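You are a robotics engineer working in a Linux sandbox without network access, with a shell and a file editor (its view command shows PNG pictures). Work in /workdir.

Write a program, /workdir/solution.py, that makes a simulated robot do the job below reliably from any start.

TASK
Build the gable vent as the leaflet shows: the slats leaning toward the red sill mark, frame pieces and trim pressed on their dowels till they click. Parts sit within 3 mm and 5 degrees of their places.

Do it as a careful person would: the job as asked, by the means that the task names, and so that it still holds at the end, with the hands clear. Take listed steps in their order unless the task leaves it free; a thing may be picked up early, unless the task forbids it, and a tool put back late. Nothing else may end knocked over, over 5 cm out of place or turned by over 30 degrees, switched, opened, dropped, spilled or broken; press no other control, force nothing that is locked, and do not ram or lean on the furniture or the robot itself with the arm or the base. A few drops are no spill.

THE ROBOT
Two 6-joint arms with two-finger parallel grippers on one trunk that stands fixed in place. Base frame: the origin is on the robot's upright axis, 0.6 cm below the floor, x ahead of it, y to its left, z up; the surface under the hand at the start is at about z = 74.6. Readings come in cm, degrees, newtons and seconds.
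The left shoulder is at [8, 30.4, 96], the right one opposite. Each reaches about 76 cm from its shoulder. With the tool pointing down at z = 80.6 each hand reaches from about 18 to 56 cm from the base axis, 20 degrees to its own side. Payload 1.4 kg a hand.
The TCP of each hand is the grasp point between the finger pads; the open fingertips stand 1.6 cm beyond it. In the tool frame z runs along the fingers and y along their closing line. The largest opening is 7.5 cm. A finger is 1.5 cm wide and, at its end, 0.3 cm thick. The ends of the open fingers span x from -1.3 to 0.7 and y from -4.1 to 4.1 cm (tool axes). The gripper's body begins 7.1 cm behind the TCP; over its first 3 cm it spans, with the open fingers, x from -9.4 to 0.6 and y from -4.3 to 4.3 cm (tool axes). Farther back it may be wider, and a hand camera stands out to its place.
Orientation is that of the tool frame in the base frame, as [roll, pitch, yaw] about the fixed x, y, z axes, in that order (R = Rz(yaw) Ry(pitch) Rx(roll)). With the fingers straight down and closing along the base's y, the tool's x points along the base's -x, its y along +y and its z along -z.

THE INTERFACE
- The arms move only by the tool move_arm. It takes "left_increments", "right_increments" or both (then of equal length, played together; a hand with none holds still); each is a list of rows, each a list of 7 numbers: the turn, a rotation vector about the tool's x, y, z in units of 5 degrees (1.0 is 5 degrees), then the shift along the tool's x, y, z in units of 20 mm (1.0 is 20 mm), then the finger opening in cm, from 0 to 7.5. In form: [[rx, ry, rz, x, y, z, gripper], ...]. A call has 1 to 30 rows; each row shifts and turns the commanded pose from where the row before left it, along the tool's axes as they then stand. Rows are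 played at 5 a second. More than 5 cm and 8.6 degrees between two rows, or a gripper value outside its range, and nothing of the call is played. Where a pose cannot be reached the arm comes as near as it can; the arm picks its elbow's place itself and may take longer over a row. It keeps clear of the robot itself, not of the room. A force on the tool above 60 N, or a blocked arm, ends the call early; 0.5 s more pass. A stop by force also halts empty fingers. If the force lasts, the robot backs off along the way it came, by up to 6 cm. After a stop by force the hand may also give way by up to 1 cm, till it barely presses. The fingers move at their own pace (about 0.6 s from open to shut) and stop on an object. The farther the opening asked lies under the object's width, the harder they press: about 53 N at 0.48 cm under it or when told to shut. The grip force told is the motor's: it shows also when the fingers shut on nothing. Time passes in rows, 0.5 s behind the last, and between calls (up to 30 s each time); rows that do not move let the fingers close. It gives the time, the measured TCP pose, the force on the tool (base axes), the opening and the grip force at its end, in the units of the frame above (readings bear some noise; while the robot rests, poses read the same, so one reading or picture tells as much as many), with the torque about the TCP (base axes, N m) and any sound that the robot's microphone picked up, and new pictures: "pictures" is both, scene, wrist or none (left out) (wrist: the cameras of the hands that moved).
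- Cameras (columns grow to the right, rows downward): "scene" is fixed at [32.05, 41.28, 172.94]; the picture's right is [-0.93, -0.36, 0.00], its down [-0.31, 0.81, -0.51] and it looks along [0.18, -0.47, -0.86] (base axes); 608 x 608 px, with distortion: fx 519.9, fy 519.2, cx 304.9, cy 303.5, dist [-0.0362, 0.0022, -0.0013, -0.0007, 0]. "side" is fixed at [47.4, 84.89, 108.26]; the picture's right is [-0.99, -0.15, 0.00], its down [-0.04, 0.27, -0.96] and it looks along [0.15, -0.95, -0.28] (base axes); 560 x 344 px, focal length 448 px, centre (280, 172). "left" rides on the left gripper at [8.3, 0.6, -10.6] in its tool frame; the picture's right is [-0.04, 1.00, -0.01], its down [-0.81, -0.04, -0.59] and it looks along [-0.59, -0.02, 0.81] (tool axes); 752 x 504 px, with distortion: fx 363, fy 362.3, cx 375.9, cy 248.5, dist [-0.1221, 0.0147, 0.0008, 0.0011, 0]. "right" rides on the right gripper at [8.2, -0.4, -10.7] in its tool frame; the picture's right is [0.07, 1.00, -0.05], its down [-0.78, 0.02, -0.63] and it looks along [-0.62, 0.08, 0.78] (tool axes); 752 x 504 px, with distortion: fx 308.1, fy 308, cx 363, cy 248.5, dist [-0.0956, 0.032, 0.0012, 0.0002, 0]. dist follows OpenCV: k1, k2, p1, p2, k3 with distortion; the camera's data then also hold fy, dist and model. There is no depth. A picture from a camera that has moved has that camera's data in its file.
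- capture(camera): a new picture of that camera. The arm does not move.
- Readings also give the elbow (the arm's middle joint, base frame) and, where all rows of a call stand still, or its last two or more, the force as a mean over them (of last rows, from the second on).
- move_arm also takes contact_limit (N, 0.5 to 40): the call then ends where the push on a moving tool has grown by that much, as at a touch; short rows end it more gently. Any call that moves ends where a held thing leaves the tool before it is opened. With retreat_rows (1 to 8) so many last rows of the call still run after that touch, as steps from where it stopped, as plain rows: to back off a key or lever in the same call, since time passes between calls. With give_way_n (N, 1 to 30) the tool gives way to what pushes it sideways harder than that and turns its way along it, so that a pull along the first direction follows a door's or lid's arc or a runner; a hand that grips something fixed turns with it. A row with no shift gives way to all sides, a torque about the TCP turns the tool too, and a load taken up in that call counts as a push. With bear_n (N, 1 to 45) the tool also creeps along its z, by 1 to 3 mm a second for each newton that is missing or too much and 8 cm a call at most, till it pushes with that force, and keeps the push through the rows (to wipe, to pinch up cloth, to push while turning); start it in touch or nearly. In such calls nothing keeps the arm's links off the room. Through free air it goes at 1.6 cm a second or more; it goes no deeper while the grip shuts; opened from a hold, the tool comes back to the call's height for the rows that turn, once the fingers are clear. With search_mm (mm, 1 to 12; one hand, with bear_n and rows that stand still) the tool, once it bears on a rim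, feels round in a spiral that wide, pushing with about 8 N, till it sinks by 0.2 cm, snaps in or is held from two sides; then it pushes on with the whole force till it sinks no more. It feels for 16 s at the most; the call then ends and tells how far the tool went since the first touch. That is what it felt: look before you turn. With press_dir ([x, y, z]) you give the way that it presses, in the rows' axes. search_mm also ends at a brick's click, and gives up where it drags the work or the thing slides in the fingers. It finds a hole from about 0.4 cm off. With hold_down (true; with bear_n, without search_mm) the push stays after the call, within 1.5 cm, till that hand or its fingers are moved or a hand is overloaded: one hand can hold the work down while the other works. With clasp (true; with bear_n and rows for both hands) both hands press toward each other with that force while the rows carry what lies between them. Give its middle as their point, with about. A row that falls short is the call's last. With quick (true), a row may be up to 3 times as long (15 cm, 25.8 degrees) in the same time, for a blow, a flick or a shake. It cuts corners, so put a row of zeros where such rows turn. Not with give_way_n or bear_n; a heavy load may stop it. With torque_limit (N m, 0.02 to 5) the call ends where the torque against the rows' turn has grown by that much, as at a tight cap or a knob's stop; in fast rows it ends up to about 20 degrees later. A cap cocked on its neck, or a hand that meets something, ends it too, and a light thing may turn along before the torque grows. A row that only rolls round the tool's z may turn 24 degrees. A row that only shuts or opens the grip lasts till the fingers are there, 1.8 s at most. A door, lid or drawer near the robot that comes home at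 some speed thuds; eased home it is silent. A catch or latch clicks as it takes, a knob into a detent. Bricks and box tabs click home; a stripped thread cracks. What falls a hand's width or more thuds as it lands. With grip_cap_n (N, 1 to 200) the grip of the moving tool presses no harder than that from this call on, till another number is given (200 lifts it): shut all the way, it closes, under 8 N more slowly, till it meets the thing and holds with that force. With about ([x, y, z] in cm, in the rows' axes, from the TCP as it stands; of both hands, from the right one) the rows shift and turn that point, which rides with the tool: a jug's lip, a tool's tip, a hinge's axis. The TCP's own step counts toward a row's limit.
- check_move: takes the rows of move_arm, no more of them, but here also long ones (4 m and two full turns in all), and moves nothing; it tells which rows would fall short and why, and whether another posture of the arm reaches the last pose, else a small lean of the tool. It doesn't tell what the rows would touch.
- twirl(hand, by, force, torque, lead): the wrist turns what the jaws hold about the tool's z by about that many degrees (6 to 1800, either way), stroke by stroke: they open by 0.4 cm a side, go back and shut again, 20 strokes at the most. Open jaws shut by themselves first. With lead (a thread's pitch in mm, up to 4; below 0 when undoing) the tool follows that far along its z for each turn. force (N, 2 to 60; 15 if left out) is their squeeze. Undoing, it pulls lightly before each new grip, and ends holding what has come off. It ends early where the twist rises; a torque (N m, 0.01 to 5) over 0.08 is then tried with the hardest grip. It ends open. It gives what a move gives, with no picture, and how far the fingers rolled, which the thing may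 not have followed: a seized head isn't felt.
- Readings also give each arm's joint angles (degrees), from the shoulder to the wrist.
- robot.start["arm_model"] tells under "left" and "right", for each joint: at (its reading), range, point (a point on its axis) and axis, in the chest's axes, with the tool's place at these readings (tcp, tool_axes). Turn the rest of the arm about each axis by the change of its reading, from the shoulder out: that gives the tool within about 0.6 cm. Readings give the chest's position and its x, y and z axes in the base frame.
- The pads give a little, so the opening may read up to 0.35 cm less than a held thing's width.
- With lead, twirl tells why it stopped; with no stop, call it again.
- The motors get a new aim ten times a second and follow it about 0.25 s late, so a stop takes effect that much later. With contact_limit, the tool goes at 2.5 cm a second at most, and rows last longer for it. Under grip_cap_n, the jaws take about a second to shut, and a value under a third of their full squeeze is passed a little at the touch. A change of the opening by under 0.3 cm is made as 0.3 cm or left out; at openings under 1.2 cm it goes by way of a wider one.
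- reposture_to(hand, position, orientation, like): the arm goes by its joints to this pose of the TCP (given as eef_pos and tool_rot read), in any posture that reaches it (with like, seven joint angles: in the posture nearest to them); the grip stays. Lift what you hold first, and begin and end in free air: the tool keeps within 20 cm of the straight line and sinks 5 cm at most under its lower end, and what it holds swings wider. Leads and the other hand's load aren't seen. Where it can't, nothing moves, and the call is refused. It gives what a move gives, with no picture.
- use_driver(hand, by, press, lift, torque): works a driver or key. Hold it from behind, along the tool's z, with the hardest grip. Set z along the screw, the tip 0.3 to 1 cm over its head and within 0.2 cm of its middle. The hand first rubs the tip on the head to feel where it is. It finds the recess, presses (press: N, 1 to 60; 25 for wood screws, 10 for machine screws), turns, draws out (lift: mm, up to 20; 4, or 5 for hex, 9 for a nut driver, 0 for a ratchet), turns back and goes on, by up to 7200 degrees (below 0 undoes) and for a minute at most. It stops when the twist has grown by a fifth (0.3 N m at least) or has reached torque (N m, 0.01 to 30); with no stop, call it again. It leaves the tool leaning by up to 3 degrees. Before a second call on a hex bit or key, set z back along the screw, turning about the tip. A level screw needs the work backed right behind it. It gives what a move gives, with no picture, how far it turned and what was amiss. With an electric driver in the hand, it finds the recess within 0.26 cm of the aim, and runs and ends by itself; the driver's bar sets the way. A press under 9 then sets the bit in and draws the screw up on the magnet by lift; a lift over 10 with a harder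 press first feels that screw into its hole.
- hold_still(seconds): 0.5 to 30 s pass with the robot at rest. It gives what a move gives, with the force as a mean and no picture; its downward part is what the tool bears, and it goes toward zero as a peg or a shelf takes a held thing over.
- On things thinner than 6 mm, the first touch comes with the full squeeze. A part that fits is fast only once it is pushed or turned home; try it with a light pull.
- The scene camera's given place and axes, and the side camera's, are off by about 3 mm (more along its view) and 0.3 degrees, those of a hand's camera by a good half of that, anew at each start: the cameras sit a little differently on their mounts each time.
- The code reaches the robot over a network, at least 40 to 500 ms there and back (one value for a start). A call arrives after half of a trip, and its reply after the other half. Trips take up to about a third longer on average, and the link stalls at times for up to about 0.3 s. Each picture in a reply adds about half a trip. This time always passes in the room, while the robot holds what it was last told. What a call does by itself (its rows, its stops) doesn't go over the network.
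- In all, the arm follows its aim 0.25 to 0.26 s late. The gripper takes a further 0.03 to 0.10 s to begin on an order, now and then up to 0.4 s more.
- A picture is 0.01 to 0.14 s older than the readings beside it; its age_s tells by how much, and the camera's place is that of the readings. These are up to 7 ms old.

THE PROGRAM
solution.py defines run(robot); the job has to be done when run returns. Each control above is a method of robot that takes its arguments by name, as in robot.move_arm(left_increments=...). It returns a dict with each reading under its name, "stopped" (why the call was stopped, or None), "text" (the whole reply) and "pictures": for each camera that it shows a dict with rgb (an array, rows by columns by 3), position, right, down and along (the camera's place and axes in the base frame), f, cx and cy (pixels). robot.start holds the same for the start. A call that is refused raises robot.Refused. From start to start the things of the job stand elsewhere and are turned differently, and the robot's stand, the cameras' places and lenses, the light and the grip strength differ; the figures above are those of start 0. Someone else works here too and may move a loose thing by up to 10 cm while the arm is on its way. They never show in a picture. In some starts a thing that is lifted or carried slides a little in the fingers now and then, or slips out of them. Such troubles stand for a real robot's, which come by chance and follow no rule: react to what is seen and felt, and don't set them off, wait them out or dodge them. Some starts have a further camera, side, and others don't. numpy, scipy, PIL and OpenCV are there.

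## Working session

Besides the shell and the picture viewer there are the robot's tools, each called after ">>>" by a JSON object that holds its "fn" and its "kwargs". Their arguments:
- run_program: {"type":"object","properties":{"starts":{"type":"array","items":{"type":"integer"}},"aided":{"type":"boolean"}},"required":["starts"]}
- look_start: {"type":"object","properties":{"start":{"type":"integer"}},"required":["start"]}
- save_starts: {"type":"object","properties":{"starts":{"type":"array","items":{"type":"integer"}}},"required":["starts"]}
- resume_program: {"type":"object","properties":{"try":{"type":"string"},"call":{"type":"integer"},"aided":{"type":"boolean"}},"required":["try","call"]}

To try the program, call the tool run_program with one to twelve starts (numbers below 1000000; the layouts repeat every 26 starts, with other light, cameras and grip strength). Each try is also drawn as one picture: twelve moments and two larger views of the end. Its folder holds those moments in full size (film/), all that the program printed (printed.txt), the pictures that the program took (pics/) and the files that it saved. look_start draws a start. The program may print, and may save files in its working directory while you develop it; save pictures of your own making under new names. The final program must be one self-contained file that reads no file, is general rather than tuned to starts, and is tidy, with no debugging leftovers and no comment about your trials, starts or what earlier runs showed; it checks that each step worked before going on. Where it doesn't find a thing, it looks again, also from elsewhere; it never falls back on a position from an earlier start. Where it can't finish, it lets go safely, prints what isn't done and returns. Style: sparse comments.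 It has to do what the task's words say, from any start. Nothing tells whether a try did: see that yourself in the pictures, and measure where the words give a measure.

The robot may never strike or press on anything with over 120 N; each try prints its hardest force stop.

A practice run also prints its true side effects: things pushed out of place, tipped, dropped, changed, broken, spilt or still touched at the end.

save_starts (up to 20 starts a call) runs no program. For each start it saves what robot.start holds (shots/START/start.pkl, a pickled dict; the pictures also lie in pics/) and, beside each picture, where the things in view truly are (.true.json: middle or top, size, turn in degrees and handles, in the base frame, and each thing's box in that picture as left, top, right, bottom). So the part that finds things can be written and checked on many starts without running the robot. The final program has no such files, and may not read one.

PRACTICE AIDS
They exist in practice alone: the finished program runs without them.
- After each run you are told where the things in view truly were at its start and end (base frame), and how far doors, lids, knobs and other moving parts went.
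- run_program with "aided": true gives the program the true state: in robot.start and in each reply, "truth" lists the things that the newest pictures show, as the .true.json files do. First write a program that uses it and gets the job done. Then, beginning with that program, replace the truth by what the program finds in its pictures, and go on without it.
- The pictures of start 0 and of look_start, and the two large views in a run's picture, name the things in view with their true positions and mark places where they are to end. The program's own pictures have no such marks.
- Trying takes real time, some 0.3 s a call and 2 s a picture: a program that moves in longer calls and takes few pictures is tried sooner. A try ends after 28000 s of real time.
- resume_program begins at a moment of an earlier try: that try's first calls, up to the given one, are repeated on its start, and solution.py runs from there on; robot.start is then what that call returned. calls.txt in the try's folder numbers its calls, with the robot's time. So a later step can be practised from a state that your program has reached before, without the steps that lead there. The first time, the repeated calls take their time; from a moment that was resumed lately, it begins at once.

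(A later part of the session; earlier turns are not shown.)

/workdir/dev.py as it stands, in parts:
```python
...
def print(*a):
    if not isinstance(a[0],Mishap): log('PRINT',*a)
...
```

```bash
cd /workdir && cat src/c_vision.py src/f_finding.py
```

```text
# ---------------------------------------------------------------- pictures

OPPONENT = np.array([[0.3, 0.5, 0.2], [1.1, -1.1, 0], [0.45, 0.45, -0.9]], np.float32)
LINE_ERROR = 0.45  # pixels


def lookup(image, uv):
    """Bilinear samples of an image at any array of pixel positions."""
    flat = np.asarray(uv, np.float32).reshape(-1, 2)
    padded = np.zeros((len(flat) // 512 * 512 + 512, 2), np.float32)
    padded[:len(flat)] = flat
    out = cv2.remap(image, padded.reshape(-1, 512, 2), None, cv2.INTER_LINEAR, borderMode=cv2.BORDER_REPLICATE)
    return out.reshape(len(padded), -1)[:len(flat)].reshape(np.shape(uv)[:-1] + image.shape[2:]).astype(np.float32)


def likeness(material, rgb):
    """From 0 to 1: how well colours suit a material."""
    r, g, b = np.moveaxis(np.log(rgb + 12), -1, 0)
    red, yellow, glare = r - g, g - b, ramp(rgb[..., 0], 215, 250)
    if material == "any":
        return np.ones_like(red)
    if material == "green":
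        return ramp(red, -0.02, -0.1)
    if material == "screen":
        return ramp(rgb[..., 1], 170, 110) * ramp(abs(red), 0.25, 0.14) * ramp(yellow, 0.25, 0.12)
    if material == "red":
        return ramp(red, 0.3, 0.55)
    if material == "cedar":
        return ramp(red - 0.25 * yellow, 0.1, 0.2)
    if material == "white":
        shade = ramp(rgb[..., 1], 170, 120)
        return ramp(abs(red) - 0.08 * shade, 0.17, 0.11) * ramp(yellow - 0.12 * shade, 0.17, 0.08) * ramp(rgb[..., 1], 35, 70)
    return ramp(red, -0.1, -0.02) * ramp(red, 0.38, 0.27) * ramp(yellow + 0.05 * glare, 0.02, 0.09)


class View:
    """A picture with its camera; `blocked` marks the pixels that the robot covers."""

    def __init__(self, picture):
        smooth = cv2.GaussianBlur(np.asarray(picture["rgb"], np.float32), (0, 0), 0.7)
        self.rgb, self.gain, self.size = np.uint8(smooth + 0.49), 1, np.array(smooth.shape[1::-1])
        self.focal = np.array([picture["f"], picture.get("fy", picture["f"])])
        self.centre = np.array([picture["cx"], picture["cy"]])
        self.dist = np.array(picture.get("dist", np.zeros(5)), float)
        self.pose = shift(picture["position"])
        self.pose[:3, :3] = Rotation.from_matrix(np.transpose([picture[k] for k in ("right", "down", "along")])).as_matrix()
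        self.widest = 1.3 * norm(self.size / 2 / self.focal)
        self.blocked = np.zeros(self.rgb.shape[:2], np.uint8)
        colour = 100 * smooth @ OPPONENT.T
        self.light = np.uint16(cv2.GaussianBlur(colour[..., 0], (0, 0), 3) + 4000)
        self.slopes = [np.int16(cv2.Scharr(colour, cv2.CV_32F, *d, scale=1 / 32)) for d in ((1, 0), (0, 1))]
        self.grain = float(np.percentile(norm(self.slopes[0][::3, ::3]), 35))

    @property
    def eye(self):
        return self.pose[:3, 3]

    def project(self, points):
        p = (points - self.eye) @ self.pose[:3, :3]
        depth = np.maximum(p[..., 2], 1e-2)
        x, y = p[..., 0] / depth, p[..., 1] / depth
        k1, k2, p1, p2, k3 = self.dist
        near = x * x + y * y < self.widest ** 2
        r = np.where(near, x * x + y * y, self.widest ** 2)
        gain = 1 + r * (k1 + r * (k2 + r * k3))
        u = x * gain + near * (2 * p1 * x * y + p2 * (r + 2 * x * x))
        v = y * gain + near * (2 * p2 * x * y + p1 * (r + 2 * y * y))
        return np.clip(np.stack([u, v], -1) * self.focal + self.centre, -4000, 4000)

    def rays(self, uv):
        flat = seen = (uv - self.centre) / self.focal
        for _ in range(10):
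            rays = np.concatenate([flat, np.ones_like(flat[..., :1])], -1) @ self.pose[:3, :3].T
            flat = flat + seen - (self.project(self.eye + rays) - self.centre) / self.focal
        return rays

    def free(self, uv, border=3):
        inside = ((uv > border) & (uv < self.size - 1 - border)).all(-1)
        px = np.clip(np.rint(uv).astype(int), 0, self.size - 1)
        return inside & (self.blocked[px[..., 1], px[..., 0]] == 0)

    def sees(self, points, things):
        seen = self.free(self.project(points))
        for thing in things if seen.any() else ():
            back = inv(thing.pose)
            eye, index = apply(back, self.eye), np.flatnonzero(seen)
            rays = apply(back, points[index]) - eye
            near = norm(np.cross(unit(rays), eye)) < norm(thing.shape.half)
            index, rays = index[near], rays[near] + 1e-9
            for centre, half in thing.shape.boxes:
                a, b = (centre - half + 0.012 - eye) / rays, (centre + half - 0.012 - eye) / rays
                enter, leave = np.minimum(a, b).max(1), np.maximum(a, b).min(1)
                seen[index[(enter < leave) & (enter < 1) & (leave > 0)]] = False
        return seen

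    def likeness(self, material, uv):
        return likeness(material, lookup(self.rgb, uv) * self.gain)


def outline(view, thing, others, spacing):
    """Visible edge samples: place, picture normal, weight, half length in pixels, which sides show the thing, line."""
    shape, R = thing.shape, thing.pose[:3, :3]
    points = apply(thing.pose, shape.points)
    uv = view.project(points)
    run = view.project(points + shape.steps @ R.T) - uv
    share = np.minimum(norm(run) * np.maximum(shape.weights, 1) / spacing, 1) * view.free(uv) * (norm(points - view.eye) > 5)
    facing = np.einsum("nfk,nk->nf", shape.faces, unit(points - view.eye) @ R).max(1)
    share *= (facing > 0.08) | ~shape.faces[:, 1].any(1)
    index = np.flatnonzero(np.diff(np.floor(np.r_[0, np.cumsum(share)] + 0.5)))
    index = index[view.sees(points[index], [thing, *others])]
    points, uv, run = points[index], uv[index], run[index]
    normal = unit(run[:, ::-1] * (1, -1))
    inward = np.einsum("nfk,nk->nf", view.project(points[:, None] + shape.faces[index] @ R.T * 0.5) - uv[:, None], normal)
    sides = np.stack([(inward < -0.8).any(1), (inward > 0.8).any(1)], 1)
    reach = np.minimum(shape.room[index] * norm(run) / norm(shape.steps[index]) * 0.7, 4)
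    found = [(points, normal, np.minimum(shape.weights[index], 1), reach, sides, shape.lines[index])]
    for k, foot in enumerate(shape.dowels):
        rings = apply(thing.pose, foot + shape.dowel_rings)
        across = 2 * shape.dowel_rings[0, 0, 0] * view.focal[0] / norm(rings[0, 0] - view.eye)
        if across < 5 or not view.sees(rings.mean(1)[1:], [thing, *others]).all():
            continue
        flat = view.project(rings)
        up = np.radians(heading(flat[2].mean(0) - flat[0].mean(0)))
        a = up + np.radians([90, 270, 90, 270, 0, 180, 45, 135, 225, 315][:10 if across > 12 else 6])
        normal = np.c_[np.cos(a), np.sin(a)]
        best = (flat.reshape(-1, 2) @ normal.T).argmax(0)
        points = rings.reshape(-1, 3)[best]
        k4 = best[:4] % rings.shape[1]
        points[:4] = rings[0, k4] + (rings[1, k4] - rings[0, k4]) * np.array([0.3, 0.3, 0.7, 0.7])[:, None]
        keep = view.sees(points, [thing, *others])
        n = keep.sum()
        found.append((points[keep], normal[keep], np.ones(n), np.full(n, across / 10), np.zeros((n, 2), bool), [-1 - k] * n))
    return [np.concatenate(column) for column in zip(*found)]


class Edges:
    """The picture's edges near a model's outline: per sample, a few offsets along the normal with their strengths."""

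    def __init__(self, views, things, others, pivot, root, spacing, widest):
        rows = []
        for view, thing in itertools.product(views, things):
            rest = [t for t in (*things, *others) if t is not thing]
            points, normal, weight, reach, sides, lines = outline(view, thing, rest, spacing)
            if not len(points):
                continue
            uv = view.project(points)
            slope = np.einsum("nak,nk->na", view.project(points[:, None] + 0.01 * np.eye(3)) - uv[:, None], normal) * 100
            arm = points - pivot
            jacobian = np.c_[np.radians(np.cross(arm, slope)), slope, (arm * slope).sum(1)]
            span = int(np.clip(2.5 * np.percentile(norm(jacobian[:, :len(root)] @ root), 90) + 3, 4, widest))
            offset, strength = self.search(view, thing.shape.material, uv, normal, reach, sides, span)
            rows.append((jacobian, weight, offset, strength, slope, lines + 1000 * len(rows)))
        self.count = sum(len(r[0]) for r in rows)
        if self.count:
            self.jacobian, self.weight, self.offset, self.strength, self.slope, lines = map(np.concatenate, zip(*rows))
            self.firsts = np.flatnonzero(np.diff(lines, prepend=np.inf))

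    @staticmethod
    def search(view, material, uv, normal, reach, sides, span, keep=7):
        tangent = normal[:, ::-1] * (1, -1)
        steps = np.arange(-span - 1, span + 2)
        spots = uv[:, None] + steps[:, None] * normal[:, None]
        taps = spots + (np.linspace(-1, 1, 3)[:, None, None] * reach[:, None] * tangent)[:, :, None]
        gx, gy = (lookup(g, taps).mean(0) for g in view.slopes)
        across, along = (norm(gx * d[:, 0, None, None] + gy * d[:, 1, None, None]) for d in (normal, tangent))
        before, here, after = across[:, :-2], across[:, 1:-1], across[:, 2:]
        clear = np.maximum(here - 1.2 * along[:, 1:-1] - 0.6 * view.grain, 0) * ((here > before) & (here >= after))
        clear = clear / (clear + 0.012 * lookup(view.light, spots[:, 1:-1]))
        offset = steps[1:-1] + np.clip(0.5 * (after - before) / np.maximum(2 * here - before - after, 1e-6), -0.5, 0.5)
        for side, k in zip(sides.T, (-2, 2)):
            like = view.likeness(material, spots[side, 1:-1] + k * normal[side, None])
            clear[side] *= 0.25 + 0.75 * like
        best = np.argsort(-clear, 1)[:, :keep]
        return np.take_along_axis(offset, best, 1), np.take_along_axis(clear, best, 1)

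    def match(self, moved, blur):
        return self.strength * np.exp(-0.5 * ((self.offset - moved[:, None]) / blur) ** 2)

    def score(self, moved, blur):
        return self.weight @ self.match(moved, blur).max(1)

    def explore(self, J, home, count):
        """Good starting points among many random draws from the prior."""
        draws = np.random.default_rng(0).normal(size=(count, J.shape[1])) * np.linspace(0.3, 1.4, count)[:, None] + home
        blur = np.clip(np.median(norm(J)) / 3, 1.2, 4)
        steps = np.arange(-45, 46)
        table = (self.strength[:, :, None] * np.exp(-0.5 * ((self.offset[:, :, None] - steps) / blur) ** 2)).max(1)
        cells = np.clip(np.rint(draws @ J.T).astype(int) + 45, 0, 90)
        scores = table[np.arange(len(J)), cells] @ self.weight - ((draws - home) ** 2).sum(1) / 2
        return draws[np.argsort(-scores)[:8]], blur

    def equations(self, J, w, aim):
        """Normal equations, allowing that each line as a whole is seen a little off its place."""
        rows = np.c_[J, aim]
        sums = np.add.reduceat(rows.T * w, self.firsts, 1)
        both = (rows.T * w) @ rows - sums / (np.add.reduceat(w, self.firsts) + LINE_ERROR ** -2) @ sums.T
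        return both[:-1, :-1], both[:-1, -1]

    def descend(self, J, home, u, blurs):
        for blur in blurs:
            match = self.match(J @ u, blur)
            total = match.sum(1)
            aim = (match * self.offset).sum(1) / (total + 1e-9)
            w = self.weight * total / (total + 0.15) / max(blur, 0.8) ** 2
            info, pull = self.equations(J, w, aim)
            u = np.linalg.solve(info + np.eye(len(u)), pull + home)
        return self.score(J @ u, 1.0) - ((u - home) ** 2).sum() / 2, u, w, aim


def joinery(view, thing, others):
    """Evidence, for or against, that dowels stick out and holes gape where a thing has them."""
    points, normal, _, reach, _, lines = outline(view, thing, others, 9)
    steep, pins, total = unit(view.eye - thing.middle) @ thing.pose[:3, 2], lines < 0, 0.0
    if pins.any():
        inside = np.tile((True, False), (pins.sum(), 1))
        offset, strength = Edges.search(view, "pine", view.project(points[pins]), normal[pins], reach[pins], inside, 4)
        total += ((strength * np.exp(-offset ** 2 / 6)).max(1) - 0.25).sum() / 6 * ramp(abs(steep), 0.8, 0.55)
    for hole in thing.shape.holes:
        ring = apply(thing.pose, hole + np.vstack([0 * Z, 0.65 * turn("z", range(0, 360, 60))[:, :3, 0]]))
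        if -steep * view.focal[0] / norm(ring[0] - view.eye) > 5 and view.sees(ring, [thing, *others]).all():
            light = lookup(view.rgb, view.project(ring)).mean(1) + 1
            total += np.clip(1 - 2.7 * light[0] / np.median(light[1:]), -0.3, 0.7)
    return total


def agreement(met):
    """From 0 to 1, out of how much was met and how much was looked for: of a whole outline, and of its ends."""
    return min(met[0, 0] / (met[0, 1] + 2), 1.35 * (met[1, 0] + 2) / (met[1, 1] + 3))


class Fit:
    """Moves things as one body, within the prior `root`, till their outlines meet the pictures' edges.

    A seventh row of root lets their size change. info and pull are the normal equations for a further twist and
    change of size."""

    def __init__(self, views, things, others, root, pivot=None, spacing=7, draws=1500, rounds=3, fine=False):
        pivot = things[0].middle if pivot is None else pivot
        others = [t for t in others if t not in things]
        u = np.zeros(root.shape[1])
        self.motion, self.growth = np.eye(4), 0.0
        for k in range(fine, fine + rounds):
            moved = [Thing(t.kind, t.shape.scaled(1 + self.growth), self.motion @ t.pose) for t in things]
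            edges = Edges(views, moved, others, apply(self.motion, pivot), root, spacing * (1 if k else 1.5),
                          (40, 7, 4)[min(k, 2)])
            if edges.count < 8:
                self.met = np.zeros((2, 2))
                break
            J = edges.jacobian[:, :len(root)] @ root
            starts, blurs = [0 * u], [2, 1.5, 1, 0.8, 0.7] if k < 2 else [0.8, 0.7, 0.6]
            if k == 0 and draws:
                more, blur = edges.explore(J, -u, draws)
                starts, blurs = starts + list(more), np.geomspace(1.5 * blur, 1, 8)
            _, step, w, aim = max((edges.descend(J, -u, start, blurs) for start in starts), key=lambda r: r[0])
            u = u + step
            self.motion, self.growth = twist(root @ u, pivot), sum(root[6:] @ u)
            weights = edges.weight * (unit(edges.slope) @ moved[0].pose[:3, 1]) ** [[0], [2]]
            self.met = np.c_[weights @ edges.match(J @ step, 1.0).max(1), weights.sum(1)]
            self.info, self.pull = edges.equations(edges.jacobian, w, aim - J @ step)
        self.pose, self.quality, self.count = self.motion @ things[0].pose, agreement(self.met), self.met[0, 1]


# ---------------------------------------------------------------- finding what has no place yet

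WORK_AREA = np.array([(15, -75), (81, 75)])
BEARINGS = 24
FLAT = ("frame", "board")
HALF_TURNS = np.array([np.eye(4), *(turn(axis, 180) for axis in "zxy")])


class Clues:
    """A picture's straight edges, and coarse maps of where an edge has a material on one side."""

    def __init__(self, view):
        self.view, self.material, self.layers, self.unexplained = view, None, None, np.ones_like(view.blocked)
        colour = view.rgb * view.gain @ OPPONENT.T
        colour = np.dstack([np.sqrt(colour[..., 0]) * 16, 128 + colour[..., 1:] * 4e4 / view.light[..., None]])
        finder = cv2.createLineSegmentDetector(cv2.LSD_REFINE_STD, 0.6)
        found = [finder.detect(layer)[0] for layer in cv2.split(np.clip(colour, 0, 255).astype(np.uint8))]
        ends = np.vstack([np.zeros((0, 2, 2)), *(f.reshape(-1, 2, 2) for f in found if f is not None)])
        self.ends = ends[(norm(ends[:, 1] - ends[:, 0]) > 22) & view.free(ends.mean(1))]
        a = np.radians(np.arange(BEARINGS) * 360 / BEARINGS)
        self.ways, self.edges = np.c_[np.cos(a), np.sin(a)].astype(np.float32), []
        gx, gy = (cv2.resize(np.float32(g), None, fx=0.5, fy=0.5, interpolation=cv2.INTER_AREA) for g in view.slopes)
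        xx, xy, yy = ((u * v).sum(-1) for u, v in ((gx, gx), (gx, gy), (gy, gy)))
        for c, s in self.ways[:BEARINGS // 2]:
            across = abs(c * c * xx + 2 * c * s * xy + s * s * yy)
            clear = np.maximum(np.sqrt(across) - 2.5 * np.sqrt(abs(xx + yy - across)) - 1.2 * view.grain, 0)
            self.edges.append(np.uint8(255 * clear / (clear + 0.01 * view.light[::2, ::2])))

    def map(self, material):
        if material != self.material:
            like, layers = np.float32(likeness(material, np.float32(self.view.rgb * self.view.gain))), []
            for way, edges in zip(self.ways, 2 * self.edges):
                inner, outer = (cv2.warpAffine(like, np.c_[2 * np.eye(2), 0.5 + step * way], edges.shape[::-1],
                                               flags=cv2.WARP_INVERSE_MAP | cv2.INTER_LINEAR) for step in (2.5, -4))
                # Lines that are printed on the leaflet have white on both sides.
                layer = cv2.dilate(np.uint8(edges * inner * (1 - 0.7 * outer * (material == "white"))), np.ones((3, 3)))
                layers.append(cv2.blur(layer, (3, 3)))
            self.material, self.layers = material, np.array(layers)
        return self.layers

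    def explain(self, things):
        self.unexplained[:] = 1
        for thing in things:
            for uv in self.view.project(outline(self.view, thing, [t for t in things if t is not thing], 2)[0]):
                cv2.circle(self.unexplained, np.rint(uv).astype(int).tolist(), 3, 0, -1)

    def support(self, material, uv, inward):
        u, v = np.moveaxis(np.clip(uv, 0, self.view.size - 1).astype(int), -1, 0)
        bearing = np.rint(heading(inward) * BEARINGS / 360).astype(int) % BEARINGS
        return self.map(material)[bearing, v // 2, u // 2] * self.unexplained[v, u] / 255

    def rays(self, material):
        """Rays to both ends of the edges that no known thing explains; seen from above, the material is on their right."""
        view, ends = self.view, np.vstack([self.ends, self.ends[:, ::-1]])
        run = ends[:, 1] - ends[:, 0]
        spots = ends[:, :1] + np.linspace(0.1, 0.9, 9)[:, None] * run[:, None]
        like = view.likeness(material, spots + 2.5 * unit(run[:, None, ::-1] * (-1, 1))).mean(1)
        return view.rays(ends[(like > 0.5) & (lookup(self.unexplained, spots).mean(1) > 0.4)])


def at_height(view, rays, height):
    return view.eye + rays * ((height - view.eye[2]) / np.minimum(rays[..., 2], -0.05))[..., None]


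def along_edges(ends, length, step):
    """Poses with y along each edge, at every place where a longer edge of this length could have its middle."""
    run, middle = ends[:, 1] - ends[:, 0], ends.mean(1)
    inside = ((middle[:, :2] > WORK_AREA[0]) & (middle[:, :2] < WORK_AREA[1])).all(1)
    shifts = np.arange(-30, 31) * step
    i, k = np.nonzero((inside & (norm(run) > length / 4))[:, None] & (abs(shifts) < (length - norm(run)[:, None]) / 2 + step))
    poses, y = shift(middle[i] + unit(run[i]) * shifts[k, None]), unit(run[i])
    x = unit(np.cross(y, Z))
    poses[:, :3, :3] = np.stack([x, y, np.cross(x, y)], -1)
    return poses


class Finder:
    def __init__(self, world, views):
        self.world, self.views, self.clues = world, views, [Clues(view) for view in views]

    def level_guesses(self, material, half, heights, attitudes):
        poses = []
        for clues in self.clues:
            rays = clues.rays(material)
            for attitude, height in itertools.product(attitudes, heights):
                w, l, h = abs(attitude[:3, :3] @ half)
                edges = along_edges(at_height(clues.view, rays, self.world.table + height + 2 * h), 2 * l, 0.6)
                poses.append(edges @ shift((w, 0, -h)) @ attitude)
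        return np.concatenate(poses)

    def slanted_guesses(self, material, half):
        heights = self.world.table + grid(*[np.arange(0, 12, 0.4)] * 2)
        lines, merits = [], []

        def merit_of(ends):
            run, merit, seen = ends[:, :, 1] - ends[:, :, 0], 0, 0.5
            for other in (c for c in self.clues if c is not clues):
                uv = other.view.project(ends[:, :, :1] + np.linspace(0.1, 0.9, 5)[:, None] * run[:, :, None])
                side, free = (uv[:, :, -1:] - uv[:, :, :1])[..., ::-1] * (-1, 1), other.view.free(uv)
                merit = merit + np.maximum(*((other.support(material, uv, k * side) * free).mean(-1) for k in (-1, 1)))
                seen = seen + free.mean(-1)
            return merit / seen * np.sqrt(norm(run)) * (norm(run) < 2 * half[1] + 0.5) * (abs(unit(run)[..., 2]) < 0.75)

        for clues in self.clues:
            ends = at_height(clues.view, clues.rays(material)[:, None], heights)
            merit = in_batches(merit_of, ends, 20)
            best = np.argsort(-merit, 1)[:, :3]
            lines += list(np.take_along_axis(ends, best[..., None, None], 1).reshape(-1, 2, 3))
            merits += list(np.take_along_axis(merit, best, 1).ravel())
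        edges = along_edges(np.reshape(lines, (-1, 2, 3))[np.argsort(merits)[-150:]], 2 * half[1], 0.8)
        rolls = turn("y", np.arange(0, 360, 15))[:, None] @ shift(half * [(1, 0, -1), (-1, 0, -1)])
        poses = (edges[:, None] @ rolls.reshape(-1, 4, 4)).reshape(-1, 4, 4)
        return poses[poses[:, 2, 3] - abs(poses[:, 2, :3]) @ half > self.world.table - 0.5][-80000:]

    def rank(self, material, half, poses, things):
        """Orders poses of a box by how well the pictures bear it out."""
        def colour_match(some):
            core, like, seen = apply(some, grid((-0.6, 0.6), (-0.85, -0.3, 0.3, 0.85), [0]) * half), 0, 0.3
            for view in self.views:
                uv = view.project(core)
                like, seen = like + (view.likeness(material, uv) * view.free(uv)).mean(1), seen + view.free(uv).mean(1)
            for thing in things:
                like = like * (box_distance(apply(inv(thing.pose), core), thing.shape.boxes[:1]).min(1) > -0.1)
            return like / seen

        def edge_match(some):
            met, total = 0, 60
            for clues, k, (s, t) in itertools.product(self.clues, range(3), grid((-1, 1), (-1, 1))):
                view, (along, u, v) = clues.view, np.roll(np.eye(3), -k, 0) * [[1], [s], [t]]
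                count = int(half[k] / 1.2) + 1
                spots = (u + v + (np.arange(count)[:, None] * 2 + 1 - count) / count * along) * half
                uv = view.project(apply(some, np.vstack([spots, (u + v - along) * half, (u + v + along) * half, 0 * Z])))
                run = uv[:, -2] - uv[:, -3]
                inward = run[:, ::-1] * (-1, 1)
                inward *= np.sign((inward * (uv[:, -1] - uv[:, 0])).sum(1, keepdims=True))
                eye = apply(inv(some), view.eye[None])[:, 0] - spots[0]
                weight = (np.maximum(eye @ u, eye @ v) > 0) * np.minimum(norm(run), 300) ** 0.7 / count
                weight = view.free(uv[:, :-3]) * weight[:, None]
                met = met + (weight * clues.support(material, uv[:, :-3], inward[:, None])).sum(1)
                total = total + weight.sum(1)
            return met / total

        like = in_batches(colour_match, poses, 5000)
        index = np.argsort(-like)[:min((like > 0.2).sum(), 40000)]
        return poses[index[np.argsort(-in_batches(edge_match, poses[index], 5000) * np.sqrt(like[index]))]]

    def guesses(self, kind, slanted):
        """Distinct likely poses, the best first."""
        world, shape = self.world, self.world.shapes[kind]
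        material, half, top, things = shape.material, shape.half, 0, [b.at(b.pose) for b in world.known()]
        for clues in self.clues:
            clues.explain(things)
        if kind == "frame":
            material, half, top = "screen", np.array([*WINDOW, 0.01]) * world.size, shape.half[2]
        if kind in FLAT:
            poses = self.level_guesses(material, half, [2 * top], turn("z", (0, 90)))
        elif slanted:
            poses = self.slanted_guesses(material, half)
        else:
            poses = self.level_guesses(material, half, (0, 2 * BOARD[2] * world.size), turn("y", (0, 90)))
        poses = self.rank(material, half, poses, things) @ shift(-top * Z)
        for distance in [0.9] * 3 + [6] * 7:
            if len(poses):
                yield poses[0]
                off = abs(apply(inv(poses[0]) @ poses, CORNERS * half)) - half
                poses = poses[abs(off).max((1, 2)) > distance]

    def judge(self, thing, looseness, **options):
        """Fits a guess; gives the evidence for it, its grade from 0 to 1, and the thing."""
        world, others = self.world, [b.at(b.pose) for b in self.world.known()]
        size_error = 0.6 * norm(world.belief.root(world.rows[:1])[0])
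        errors = (0.05, 0.05, 1.5, 0.4, 0.4, 0.03, size_error) if thing.kind in FLAT else (2, 2, 1.5, 0.3, 0.3, 0.25)
        fit = Fit(self.views, [thing], others, looseness * np.diag(errors), **options)
        thing, grade = Thing(thing.kind, thing.shape.scaled(1 + fit.growth), fit.pose), fit.quality
        for material, points, enough in thing.shape.patches:
            points = apply(thing.pose, points * thing.shape.half)
            like = np.concatenate([v.likeness(material, v.project(points))[v.sees(points, others)] for v in self.views])
            grade *= min((like.sum() + enough) / (len(like) + 1.5) / enough, 1)
        inner = apply(thing.pose, np.vstack([thing.shape.hull * (k, 0.95, k) for k in (1, 0.3)]))
        overlap = -world.clearance(inner[None], 0, others)[0, 1:].min(initial=inner[:, 2].min() - world.table)
        core = apply(thing.pose, thing.shape.hull * (0, 0.9, 0.6))
        shared = world.clearance(core[:, None], 0, [other for other in others if other.kind == thing.kind])[:, 1:] < 0.1
        grade *= ramp(overlap, 0.75, 0.25) * ramp(shared.any(1).mean(), 0.6, 0.2)
        return (grade - 0.3) * fit.count, grade, thing

    def best_way_round(self, kinds, thing):
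        options, upright = [], 0.3 if self.world.edge is None else 0.08  # parts are laid out upright, but fall any way
        for kind in kinds:
            shape = thing.shape if kind == thing.kind else self.world.shapes[kind]
            for pose in thing.pose @ (HALF_TURNS[:2] if kind in FLAT else HALF_TURNS[::len(shape.flips)]):
                evidence, grade, turned = self.judge(Thing(kind, shape, pose), 0.6, draws=400, spacing=4)
                options.append((evidence + upright * abs(evidence) * pose[2, 2], grade, turned))
        return max(options, key=lambda o: o[0])[1:]

    def find(self, kinds, least, slanted=False):
        """Gives places to the missing bodies of these kinds, which share one outline; tells whether it found any."""
        world, found = self.world, False
        while missing := [b for b in world.bodies if b.kind in kinds and b.local is None]:
            poses = [p for odd in {False, slanted} for p in self.guesses(kinds[0], odd)]
            if world.edge is not None and world.frame.local is not None:
                poses += [world.seat_pose(seat) for seat in leaflet() if seat.kind in kinds]
            options = [self.judge(missing[0].at(pose), 1, draws=600, spacing=9) for pose in poses]
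            options = sorted(options, key=lambda o: -o[1] * np.sqrt(max(o[0], 1)))[:2]
            options = [self.best_way_round({b.kind for b in missing}, thing) for _, _, thing in options]
            grade, thing = max(options, key=lambda o: o[0], default=(0, None))
            if grade < least:
                break
            body, found = next(b for b in missing if b.kind == thing.kind), True
            world.correct((world.size * (thing.shape.half[1] / body.shape.half[1] - 1), 0))
            body.put(max(thing.pose @ body.shape.flips, key=lambda T: T[2, 2]), 1, 0.7 if len(self.views) == 1 else 0.15)
            body.right_way_up = max(body.pose[2, 2], 0)
            if body.kind in FLAT:
                world.lay_flat(body)
        return found

    def table_edge(self):
        """The table's near edge: its inward normal and its distance from the robot."""
        angle, distance = grid(np.radians(np.arange(-25, 25, 0.3)), np.arange(12, 42, 0.3)).T
        lines = np.c_[np.cos(angle), np.sin(angle), distance]
        inland = np.min([lines @ (*b.middle[:2], -1) for b in self.world.known(*self.world.parts)], 0)
        lines = lines[inland >= min(10, inland.max())]
        normals = lines[:, None] * (1, 1, 0)
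        points = normals * lines[:, None, 2:] + np.cross(Z, normals) * np.arange(-60, 61, 4)[:, None] + self.world.table * Z
        met, total = 0, 15
        for clues in self.clues:
            uv = clues.view.project(points)
            free = clues.view.free(uv)
            met = met + (clues.support("any", uv, np.gradient(uv, axis=1)[..., ::-1] * (-1, 1)) * free).sum(1)
            total = total + free.sum(1)
        return lines[np.argmax(met / total)]
```

```bash
cd /workdir && cat src/e_world.py src/i_survey.py; cat tr.py; ls shots | tr '\n' ' '; ls runs | wc -l; df -h /workdir | tail -1
```

```text
# ---------------------------------------------------------------- the work table as it is believed to be

# The robot's platform, mast and shoulders, as boxes.
TRUNK = np.array([[(0, 0, 82), (16, 45, 5.5)], [(0, 0, 130), (5, 5, 45)], *([shoulder(side), (6.5, 7, 7)] for side in SIDE)])
SCREEN_TINT = (0.99, 1, 1.035)
SIGHTING_FLOOR = np.diag([0.05, 0.05, 0.05, 0.012, 0.012, 0.012, 0.001]) ** 2


class Sighting:
    """What one picture tells about one body's pose relative to the camera."""

    def __init__(self, world, view, body, fit):
        self.world, self.view, self.body, self.size = world, view, body, world.size
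        self.quality, self.count, self.relative = fit.quality, fit.count, inv(view.pose) @ fit.pose
        axes = np.eye(7)
        axes[:6, :6] = spread(1, 1, fit.pose)
        info, pull = 1.5 * axes.T @ fit.info @ axes, 1.5 * axes.T @ fit.pull
        soften = np.linalg.inv(np.eye(7) + info @ SIGHTING_FLOOR)
        values, vectors = np.linalg.eigh(soften @ info)
        values = np.sqrt(np.maximum(values, 1e-6))
        self.scale, self.residual = (vectors * values).T, vectors.T @ soften @ pull / values

    def __call__(self):
        camera, pose = self.view.camera, self.body.pose
        J = spread(1, 1, pose).T @ (self.body.jacobian(pose[:3, 3]) - camera.jacobian(pose[:3, 3]))
        off = np.r_[between(np.eye(4), inv(pose) @ camera.pose @ self.relative), self.size - self.world.size]
        return self.scale @ np.vstack([J, self.world.rows[0]]), self.residual + self.scale @ off


class World:
    def __init__(self, start):
        self.belief, self.size, self.table, self.shapes = Belief(), 1.02, 74.5, {}
        self.rows = self.belief.enrol(np.diag([0.04, 1.0]), self.correct)
        self.correct(np.zeros(2))
        self.arms = {side: Arm(self.belief, side, start) for side in SIDE}
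        self.overhead = Placed(self.belief)
        self.overhead.put(View(start["pictures"]["scene"]).pose, 0.3, (0.3, 0.3, 0.6))
        self.bodies = [Body(self.belief, kind, self.shapes) for kind, count in KIT.items() for _ in range(count)]
        # The arms stay short of what may stand behind the farthest thing of the kit.
        self.edge, self.farthest, self.gains = None, 62, {}
        self.frame, self.boards, self.parts = self.bodies[0], self.bodies[1:3], self.bodies[3:]

    def correct(self, step):
        self.size, self.table = self.size + step[0], self.table + step[1]
        self.shapes.update({kind: shape.scaled(self.size) for kind, shape in SHAPES.items()})

    def known(self, *but):
        return [body for body in self.bodies if body.local is not None and body not in but]

    def stack(self, body):
        return [body, *(b for b in self.known() if b.parent is body)]

    def other(self, arm):
        return self.arms[OTHER[arm.side]]

    def seat_pose(self, seat):
        return self.frame.pose @ seat.local(self.size)

    def over_frame(self, part):
        return (abs(apply(inv(self.frame.pose) @ part.pose, part.shape.hull)) < self.frame.shape.half - 1)[:, :2].all(1).any()

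    def inland(self, points):
        """How far points lie behind the table's near edge."""
        return points[..., :2] @ self.edge[:2] - self.edge[2]

    def lay_flat(self, body):
        """Takes in that a body lies on the table."""
        def measure():
            J, up = body.jacobian(body.middle), body.pose[:3, 2]
            half = body.shape.half[2]
            H = np.array([J[0], J[1], J[5] - self.rows[1] - half * self.rows[0]])
            z = np.array([np.degrees(up[1]), -np.degrees(up[0]), self.table + half - body.middle[2]])
            return H / 0.02, z / 0.02
        self.belief.learn([measure])

    def view(self, name, picture):
        view = View(picture)
        view.arm = self.arms.get(name)
        view.camera = view.arm.camera if view.arm else self.overhead
        view.pose, view.q = view.camera.pose, view.arm and view.arm.q
        view.gain = self.gains.get(view.camera, 1)
        for arm in self.arms.values():
            block(view, arm.hulls(), 5 if arm is view.arm else 2)
        return view

    def balance_colours(self, views):
        """Takes each camera's colour cast out, going by the frame's grey screen."""
        points, others = apply(self.frame.pose, self.frame.shape.patches[0][1] * self.frame.shape.half), self.known(self.frame)
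        for camera in {view.camera for view in views} - set(self.gains):
            own = [view for view in views if view.camera is camera]
            greys = np.vstack([lookup(view.rgb, view.project(points))[view.sees(points, others)] for view in own])
            if len(greys) > 8:
                self.gains[camera] = np.clip(np.median(greys[:, 1:2] / (greys + 0.1), 0) * SCREEN_TINT, 0.8, 1.25)
                for view in own:
                    view.gain = self.gains[camera]

    def together(self, body, anchor):
        root, vent = self.belief.root(body.jacobian(body.middle) - anchor.jacobian(body.middle)), self.stack(self.frame)
        return (body in vent) == (anchor in vent) and np.linalg.norm(root[:3]) / 20 + np.linalg.norm(root[3:]) < 0.3

    def study(self, views, focus=None):
        """Matches the bodies to each picture, group by rigid group, then the one in focus to all pictures at once."""
        for view in views:
            if view.arm:
                view.arm.visit(view.q)
            view.pose, view.met = view.camera.pose, {}
            still = {body: body.at(body.pose) for body in self.known()}
            shown = {body: outline(view, thing, [t for t in still.values() if t is not thing], 7)[2].sum()
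                     for body, thing in still.items() if body is not focus}
            waiting = sorted((body for body in shown if shown[body] >= 12), key=shown.get, reverse=True)
            while waiting:
                groups = [[b for b in waiting if self.together(b, anchor)] for anchor in waiting[:4]]
                group = max(groups, key=lambda bodies: sum(map(shown.get, bodies)))
                waiting = [body for body in waiting if body not in group]
                self.sight([view], group)
        if focus:
            self.sight(views, [focus], focus.parent is not self.frame)
        for arm in self.arms.values():
            arm.visit(arm.q)

    def sight(self, views, group, restless=False):
        pivot = np.mean([body.middle for body in group], 0)
        roots = [self.belief.root(group[0].jacobian(pivot) - view.camera.jacobian(pivot)) for view in views]
        root = np.hstack([max(roots, key=np.linalg.norm), spread(0.1, 0.04)])
        things, others = [b.at(b.pose) for b in group], [b.at(b.pose) for b in self.known(*group)]
        whole, sightings = None, []
        for widen in (0.9, 4):
            if whole is None or whole.quality < (0.65 if restless else 0.45):
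                draws = int(np.clip(1500 * np.linalg.norm(root[:3]) * widen, 300, 9000))
                fit = Fit(views, things, others, root * widen, pivot, draws=draws)
                whole = fit if whole is None or fit.quality > whole.quality + 0.08 else whole
        things = [t.at(whole.motion @ t.pose) for t in things]
        for view, (body, thing) in itertools.product(views, zip(group, things)):
            fit = Fit([view], [thing], things + others, spread(0.4, 0.08), draws=0, rounds=1, fine=True)
            view.met[body] = fit.met
            if min(whole.quality, fit.quality) > 0.36 and fit.count >= 12:
                sightings.append(Sighting(self, view, body, fit))
        surprises = [self.belief.surprise(*sighting()) for sighting in sightings if sighting.quality > 0.5]
        if restless and max(surprises, default=0) > 6:
            group[0].doubt(3, 0.5)
        elif group[0] in self.stack(self.frame) and whole.count > 100 and min(surprises, default=0) > 5:
            self.frame.doubt((0, 0, 3), (1, 1, 0))
        sightings = [sighting for sighting in sightings if self.belief.surprise(*sighting()) < 9]
        if sightings:
            self.belief.learn(sightings)
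        for view in views:
            view.pose = view.camera.pose

    def trace(self, views, body, starts, least, degrees, cm, axes=None):
        """Seeks a body and what rides on it from each of several starting poses, and tells whether it was found."""
        group = self.stack(body)
        others, root = [b.at(b.pose) for b in self.known(*group)], spread(degrees, cm, axes)
        fits = [Fit(views, [b.at(pose @ inv(body.pose) @ b.pose) for b in group], others, root, spacing=9) for pose in starts]
        best = max(fits, key=lambda fit: fit.quality * fit.count / (fit.count + 15))
        if best.quality > least:
            body.put(best.pose, np.divide(degrees, 5), np.divide(cm, 5), body.parent, axes)
        return best.quality > least

    def set_right(self, views, part):
        """Turns a part's believed pose over if its dowels show on the other side, and tells whether it did."""
        others = [b.at(b.pose) for b in self.known(part)]
        for view in views if len(part.shape.dowels) == 2 and not part.fixed else ():
            if part in view.met and agreement(view.met[part]) > 0.5:
                for_it, against = (joinery(view, part.at(pose), others) for pose in part.pose @ turn("x", (0, 180)))
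                part.right_way_up = min(part.right_way_up + for_it - against, 1.5)
        if part.right_way_up > -0.15:
            return False
        part.put(part.pose @ turn("x", 180), 1, 0.1, part.parent)
        part.right_way_up *= -1
        return True

    def set_sill(self, views):
        """Turns the bare frame's believed pose round if the red mark shows at its other end."""
        frame, others = self.frame, self.known(self.frame)
        here, there = (sum(view.likeness("red", view.project(mark)) @ view.sees(mark, others) for view in views)
                       for mark in apply(frame.pose @ turn("z", (0, 180)), frame.shape.patches[1][1] * frame.shape.half))
        if there > here + 3 and len(self.stack(frame)) == 1:
            frame.put(frame.pose @ turn("z", 180), 1, 0.15)
            self.lay_flat(frame)

    def clearance(self, points, radii, things):
        """For each cloud of balls, its gap to the bounds of the work space, then to each thing; 3 cm at most."""
        radii = np.broadcast_to(radii, points.shape[:-1])
        gaps = np.full((len(points), len(things) + 1), 3.0)
        floor = np.minimum(np.minimum(points[..., 2] - self.table, self.farthest - points[..., 0]) - radii, 3)
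        close = points[..., 0] < 27
        floor[close] = np.minimum(floor[close], box_distance(points[close], TRUNK) - radii[close] - 0.5)
        gaps[:, 0] = floor.min(1)
        low, high = (points - radii[..., None]).min(1) - 3, (points + radii[..., None]).max(1) + 3
        for k, thing in enumerate(things, 1):
            pose, solids = thing.pose, thing.shape.solids
            corners = apply(pose, (solids[:, None, 0] + CORNERS * solids[:, None, 1]).reshape(-1, 3))
            clouds = np.flatnonzero(((low < corners.max(0)) & (high > corners.min(0))).all(1))
            i, j = np.nonzero(points[clouds, :, 2] - radii[clouds] < corners[:, 2].max() + 3)
            i = clouds[i]
            local = apply(inv(pose), points[i, j])
            near = (abs(local) - (abs(solids[:, 0]) + solids[:, 1]).max(0)).max(1) - radii[i, j] < 3
            np.minimum.at(gaps[:, k], i[near], box_distance(local[near], solids) - radii[i, j][near])
        return gaps

    def hand_clearance(self, tools, width, things):
        return self.clearance(hand_points(tools, width), HAND_SKIN[:, 3], things)


# ---------------------------------------------------------------- keeping track of the things

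SLANTS = unit(np.array([(-1, 0, 1.5), (0, 1, 1.5), (0, -1, 1.5), (1, 0, 1.5)]))
SEEN = 0.43
SEARCHES = [(["frame"], 0.5), (["board"], 0.3), (["left jamb", "right jamb"], 0.56), (["slat"], 0.56), (["long trim"], 0.56),
            (["rail"], 0.56), (["short trim"], 0.56)]


def evidence(bodies, views):
    return sum((view.met.get(body, 0) for view in views for body in bodies), np.zeros((2, 2)))


def gone(bodies, views):
    met = evidence(bodies, views)
    return met[0, 1] > 25 and agreement(met) < SEEN


class Surveyor(Rig):
    surveyed = False

    def tour(self, points, count):
        """Pictures of points from all sides, so many by each free hand."""
        normals, points = np.tile(SLANTS, (len(points), 1)), np.repeat(points, len(SLANTS), 0)
        views, seen, free = [], np.zeros(len(points)), [arm for arm in self.arms.values() if not arm.held]
        for arm in free:
            own = points[:, 1] * SIDE[arm.side] > (points[:, 1] * SIDE[arm.side]).max() - 130 / len(free)
            for _ in range(count):
                seen[own] = self.watch(arm, points[own], normals[own], 15, seen[own])
                views += self.look(arm.side)
            self.park(arm)
        return views

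    def find_frame(self):
        world = self.world
        for attempt in range(6):
            for view in self.tour(self.table_points(), 1) if attempt > 3 else self.look("scene"):
                Finder(world, [view]).find(["frame"], 0.42)
            if world.frame.local is not None:
                return
            for arm in self.arms.values():
                self.travel(arm, arm.rest + (RANDOM.uniform(-35, 35), 0, 0, 0, 0, 0))
        raise Mishap("the frame is nowhere to be seen")

    def table_points(self):
        return grid(range(26, 75, 8), range(-64, 65, 8), [self.world.table + 2])

    def mistrust(self, place):
        """Allows that the loose things round a place have been nudged."""
        for body in self.world.known(self.world.frame):
            if body.parent is None and norm((body.middle - place)[:2]) < 45:
                body.doubt((0, 0, 2), (0.7, 0.7, 0), np.eye(4))

    def survey(self, near=None):
        """Looks round a place, and over the whole table if that isn't enough, for all that has no place or has left it."""
        world, views = self.world, []
        self.park()
        if world.frame.local is None:
            self.find_frame()
            views += self.look("scene") + self.tour(apply(world.frame.pose, world.frame.shape.dowels * 1.3), 1)
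            world.balance_colours(views)
        else:
            views += self.look("scene")
        if near is not None:
            self.mistrust(near)
            views += self.tour(near * (1, 1, 0) + grid((-10, 0, 10), (-10, 0, 10), [world.table + 2]), 2)
            self.take_stock(views)
        for again in (False, True):
            if near is None and not again or any(body.local is None for body in (world.frame, *world.parts)):
                self.take_stock(views[:3] + self.tour(self.table_points(), 4))
        self.surveyed = True

    def trace_on_table(self, base, views):
        moves = grid(*[range(-12, 13, 4)] * 2, range(-30, 31, 15))
        starts = shift(moves * (1, 1, 0)) @ base.pose @ turn("z", moves[:, 2])
        return self.world.trace(views, base, starts, 0.52, (0.1, 0.1, 5), (1.5, 1.5, 0.1))

    def take_stock(self, views):
        world, frame = self.world, self.world.frame
        world.balance_colours(views)
        vent = world.stack(frame)
        if len(vent) > 1 and (gone(vent, views) or gone([frame], views)):  # the jambs also match one slot off
            if not any(self.trace_on_table(frame, [view]) for view in views[:4]) and gone(vent, views):
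                raise Mishap("the vent isn't where it was")
        for body in world.known():
            loose = not body.fixed and not isinstance(body.parent, Arm) and len(world.stack(body)) == 1
            double = any(other.kind == body.kind and norm(other.middle - body.middle) < 0.6 for other in world.known(body))
            if loose and (double or gone([body], views)):
                body.forget()
        finder = Finder(world, views)
        world.study(views)
        for slanted in (False, True):
            for kinds, least in SEARCHES:
                if finder.find(kinds, least - 0.08 * slanted, slanted):
                    world.study(views)
        for body in world.known():
            world.set_right(views, body)
        if frame.local is None:
            raise Mishap("the frame is nowhere to be seen")
        world.set_sill(views)
        if world.edge is None:
            world.edge = finder.table_edge()
        world.farthest = max(world.farthest, *(apply(b.pose, b.shape.hull)[:, 0].max() + 2 for b in world.known()))

    def confirm(self, body, *cameras):
        views = self.look(*cameras, focus=body)
        grade = agreement(evidence([body], views))
        if isinstance(body.parent, Arm) and grade < SEEN + 0.08:
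            hand, slips = body.parent.pose, grid((-3, -1.5, 0, 1.5, 3), range(-45, 46, 15), (0, 1.2))
            starts = hand @ shift(slips * Z) @ turn("y", slips[:, 1]) @ body.local @ shift(slips[:, :1] * Y)
            if self.world.trace(views, body, starts, max(grade + 0.14, SEEN + 0.04), (1.5, 6, 1.5), (0.6, 0.15, 0.6), hand):
                views = self.look(*cameras, focus=body)
        if agreement(evidence(self.world.stack(body), views)) < SEEN:
            raise Mishap(f"the {body.kind} isn't where it should be", body.middle)
        if self.world.set_right(views, body):
            raise Mishap(f"the {body.kind} is the other way up", body.middle)
        return views


import json,glob,pickle,numpy as np
def truth(s):
    T={}
    for f in glob.glob(f'/workdir/shots/{s}/pics/*.true.json'):
        for t in json.load(open(f))['things']:
            T[(t['name'],tuple(t['centre']))]=t
    return sorted(T.values(),key=lambda t:t['name'])
if __name__=='__main__':
  for s in range(32):
    T=truth(s); st=pickle.load(open(f'shots/{s}/start.pkl','rb'))
    o=f"{s} n={len(T)} cam={np.round(st['pictures']['scene']['position']).astype(int)} {'S' if 'side' in st['pictures'] else ''}"
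    for t in T:
        if t['name'].startswith('scre'): o+=f" FR {t['centre']} y{t['yaw']:.0f} {t['size']}"
    for t in T:
        if 'jamb' in t['name'] and 'board' not in t['name'] or 'rail' in t['name']: o+=f" |{t['name'][0]} {t['centre'][0]:.0f},{t['centre'][1]:.0f} y{t['yaw']:.0f}"+(f" T{t['tilt']}" if t['tilt'] else '')
    print(o)
0 1 10 11 12 13 14 15 16 17 18 19 2 20 21 22 23 24 25 26 27 28 29 3 30 31 4 419 5 500 501 502 503 504 505 506 507 508 510 511 512 513 514 515 516 517 518 54 6 60 7 77 79 8 9 199
/dev/vda        252G   42G   40G  51% /
```

```bash
cd /workdir && ls runs/047_start419/pics | head -20; ls runs/046_*/ | head -30; python3 - <<'E'
import glob,re
S={}
for d in sorted(glob.glob('runs/*_start*')):
    f=sorted(glob.glob(d+'/pics/*_scene.png'))
    if f: S.setdefault(int(d.split('start')[1]),[]).append(f[:2])
print(len(S), sorted(S))
E
cat shots/419/pics/*scene.true.json | head -40
```

```text
000_left.json
000_left.png
000_right.json
000_right.png
000_scene.json
000_scene.png
000_side.json
000_side.png
005_scene.json
005_scene.png
010_scene.json
010_scene.png
015_scene.json
015_scene.png
020_scene.json
020_scene.png
026_left.json
026_left.png
033_right.json
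033_right.png
runs/046_start313/:
calls.txt
ck_111.pkl
ck_169.pkl
ck_233.pkl
ck_304.pkl
ck_347.pkl
ck_386.pkl
ck_40.pkl
ck_426.pkl
ck_471.pkl
ck_516.pkl
ck_566.pkl
ck_619.pkl
ck_682.pkl
film
film.png
log.txt
ov
pics
printed.txt
rec.pkl
solution.py
st

runs/046_start316/:
calls.txt
ck_142.pkl
ck_200.pkl
ck_276.pkl
140 [0, 1, 2, 3, 4, 5, 6, 7, 8, 9, 10, 11, 12, 13, 14, 15, 16, 17, 18, 19, 20, 21, 22, 23, 24, 25, 26, 27, 28, 31, 32, 33, 34, 38, 39, 41, 44, 47, 49, 51, 53, 54, 55, 56, 57, 58, 59, 60, 61, 62, 63, 64, 65, 66, 67, 68, 69, 70, 71, 72, 73, 74, 75, 76, 77, 78, 79, 80, 96, 105, 106, 130, 131, 132, 133, 134, 135, 136, 137, 138, 139, 157, 159, 160, 161, 162, 168, 171, 174, 178, 181, 182, 184, 186, 188, 189, 191, 197, 201, 214, 240, 261, 263, 266, 268, 270, 271, 274, 276, 277, 292, 313, 314, 316, 318, 322, 324, 325, 330, 331, 332, 333, 334, 335, 336, 337, 344, 348, 370, 396, 405, 416, 419, 421, 423, 424, 425, 427, 430, 433]
{"time_s": 0.0, "things": [{"name": "screened back frame", "centre": [52.3, -11.6, 75.1], "size": [21.8, 27.7, 2.1], "yaw": -169.0, "tilt": 0, "foot_top_z": [74.0, 76.1], "box": [286, 212, 444, 342]}, {"name": "cedar slat", "centre": [32.8, -38.2, 77.3], "size": [14.6, 0.7, 5.0], "yaw": 96.0, "tilt": 0, "foot_top_z": [74.8, 79.8], "box": [271, 351, 299, 442]}, {"name": "cedar slat", "centre": [36.3, -37.8, 77.3], "size": [14.6, 0.7, 5.0], "yaw": 96.0, "tilt": 0, "foot_top_z": [74.8, 79.8], "box": [291, 347, 320, 435]}, {"name": "cedar slat", "centre": [39.8, -37.4, 77.3], "size": [14.6, 0.7, 5.0], "yaw": 96.0, "tilt": 0, "foot_top_z": [74.8, 79.8], "box": [311, 341, 342, 429]}, {"name": "cedar slat", "centre": [43.3, -37.1, 77.3], "size": [14.6, 0.7, 5.0], "yaw": 96.0, "tilt": 0, "foot_top_z": [74.8, 79.8], "box": [330, 336, 364, 424]}, {"name": "cedar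 slat", "centre": [46.8, -36.7, 77.3], "size": [14.6, 0.7, 5.0], "yaw": 96.0, "tilt": 0, "foot_top_z": [74.8, 79.8], "box": [349, 332, 384, 418]}, {"name": "left jamb", "centre": [29.5, 11.0, 75.9], "size": [2.2, 25.0, 5.6], "yaw": -96.0, "tilt": 90, "foot_top_z": [74.0, 77.7], "box": [216, 164, 257, 254]}, {"name": "right jamb", "centre": [48.2, 13.9, 75.9], "size": [2.2, 25.0, 5.6], "yaw": -110.0, "tilt": 90, "foot_top_z": [74.8, 77.0], "box": [260, 168, 373, 210]}, {"name": "frame rail", "centre": [50.6, -37.2, 77.6], "size": [13.6, 1.8, 5.6], "yaw": 103.0, "tilt": 0, "foot_top_z": [74.8, 80.5], "box": [365, 333, 415, 414]}, {"name": "frame rail", "centre": [54.8, -37.6, 77.6], "size": [13.6, 1.8, 5.6], "yaw": -75.0, "tilt": 0, "foot_top_z": [74.8, 80.5], "box": [388, 332, 442, 411]}, {"name": "long trim", "centre": [50.8, 32.5, 75.6], "size": [3.7, 26.8, 1.5], "yaw": 82.0, "tilt": 0, "foot_top_z": [74.8, 76.3], "box": [257, 130, 368, 147]}, {"name": "long trim", "centre": [46.4, 25.3, 75.6], "size": [3.7, 26.8, 1.5], "yaw": 81.0, "tilt": 0, "foot_top_z": [74.8, 76.3], "box": [243, 150, 358, 167]}, {"name": "short trim", "centre": [36.3, -53.5, 75.6], "size": [12.6, 3.7, 1.5], "yaw": 113.0, "tilt": 0, "foot_top_z": [74.8, 76.3], "box": [291, 445, 359, 527]}, {"name": "short trim", "centre": [54.0, -50.3, 75.6], "size": [12.6, 3.7, 1.5], "yaw": -173.0, "tilt": 0, "foot_top_z": [74.8, 76.3], "box": [388, 421, 472, 468]}, {"name": "jamb board", "centre": [45.7, 23.3, 76.3], "size": [25.0, 29.6, 4.6], "yaw": -95.0, "tilt": 0, "foot_top_z": [74.0, 78.6], "box": [235, 137, 367, 208]}, {"name": "slat board", "centre": [45.9, -41.3, 76.3], "size": [25.0, 29.6, 4.6], "yaw": -84.0, "tilt": 0, "foot_top_z": [74.0, 78.6], "box": [262, 327, 481, 502]}]}
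```

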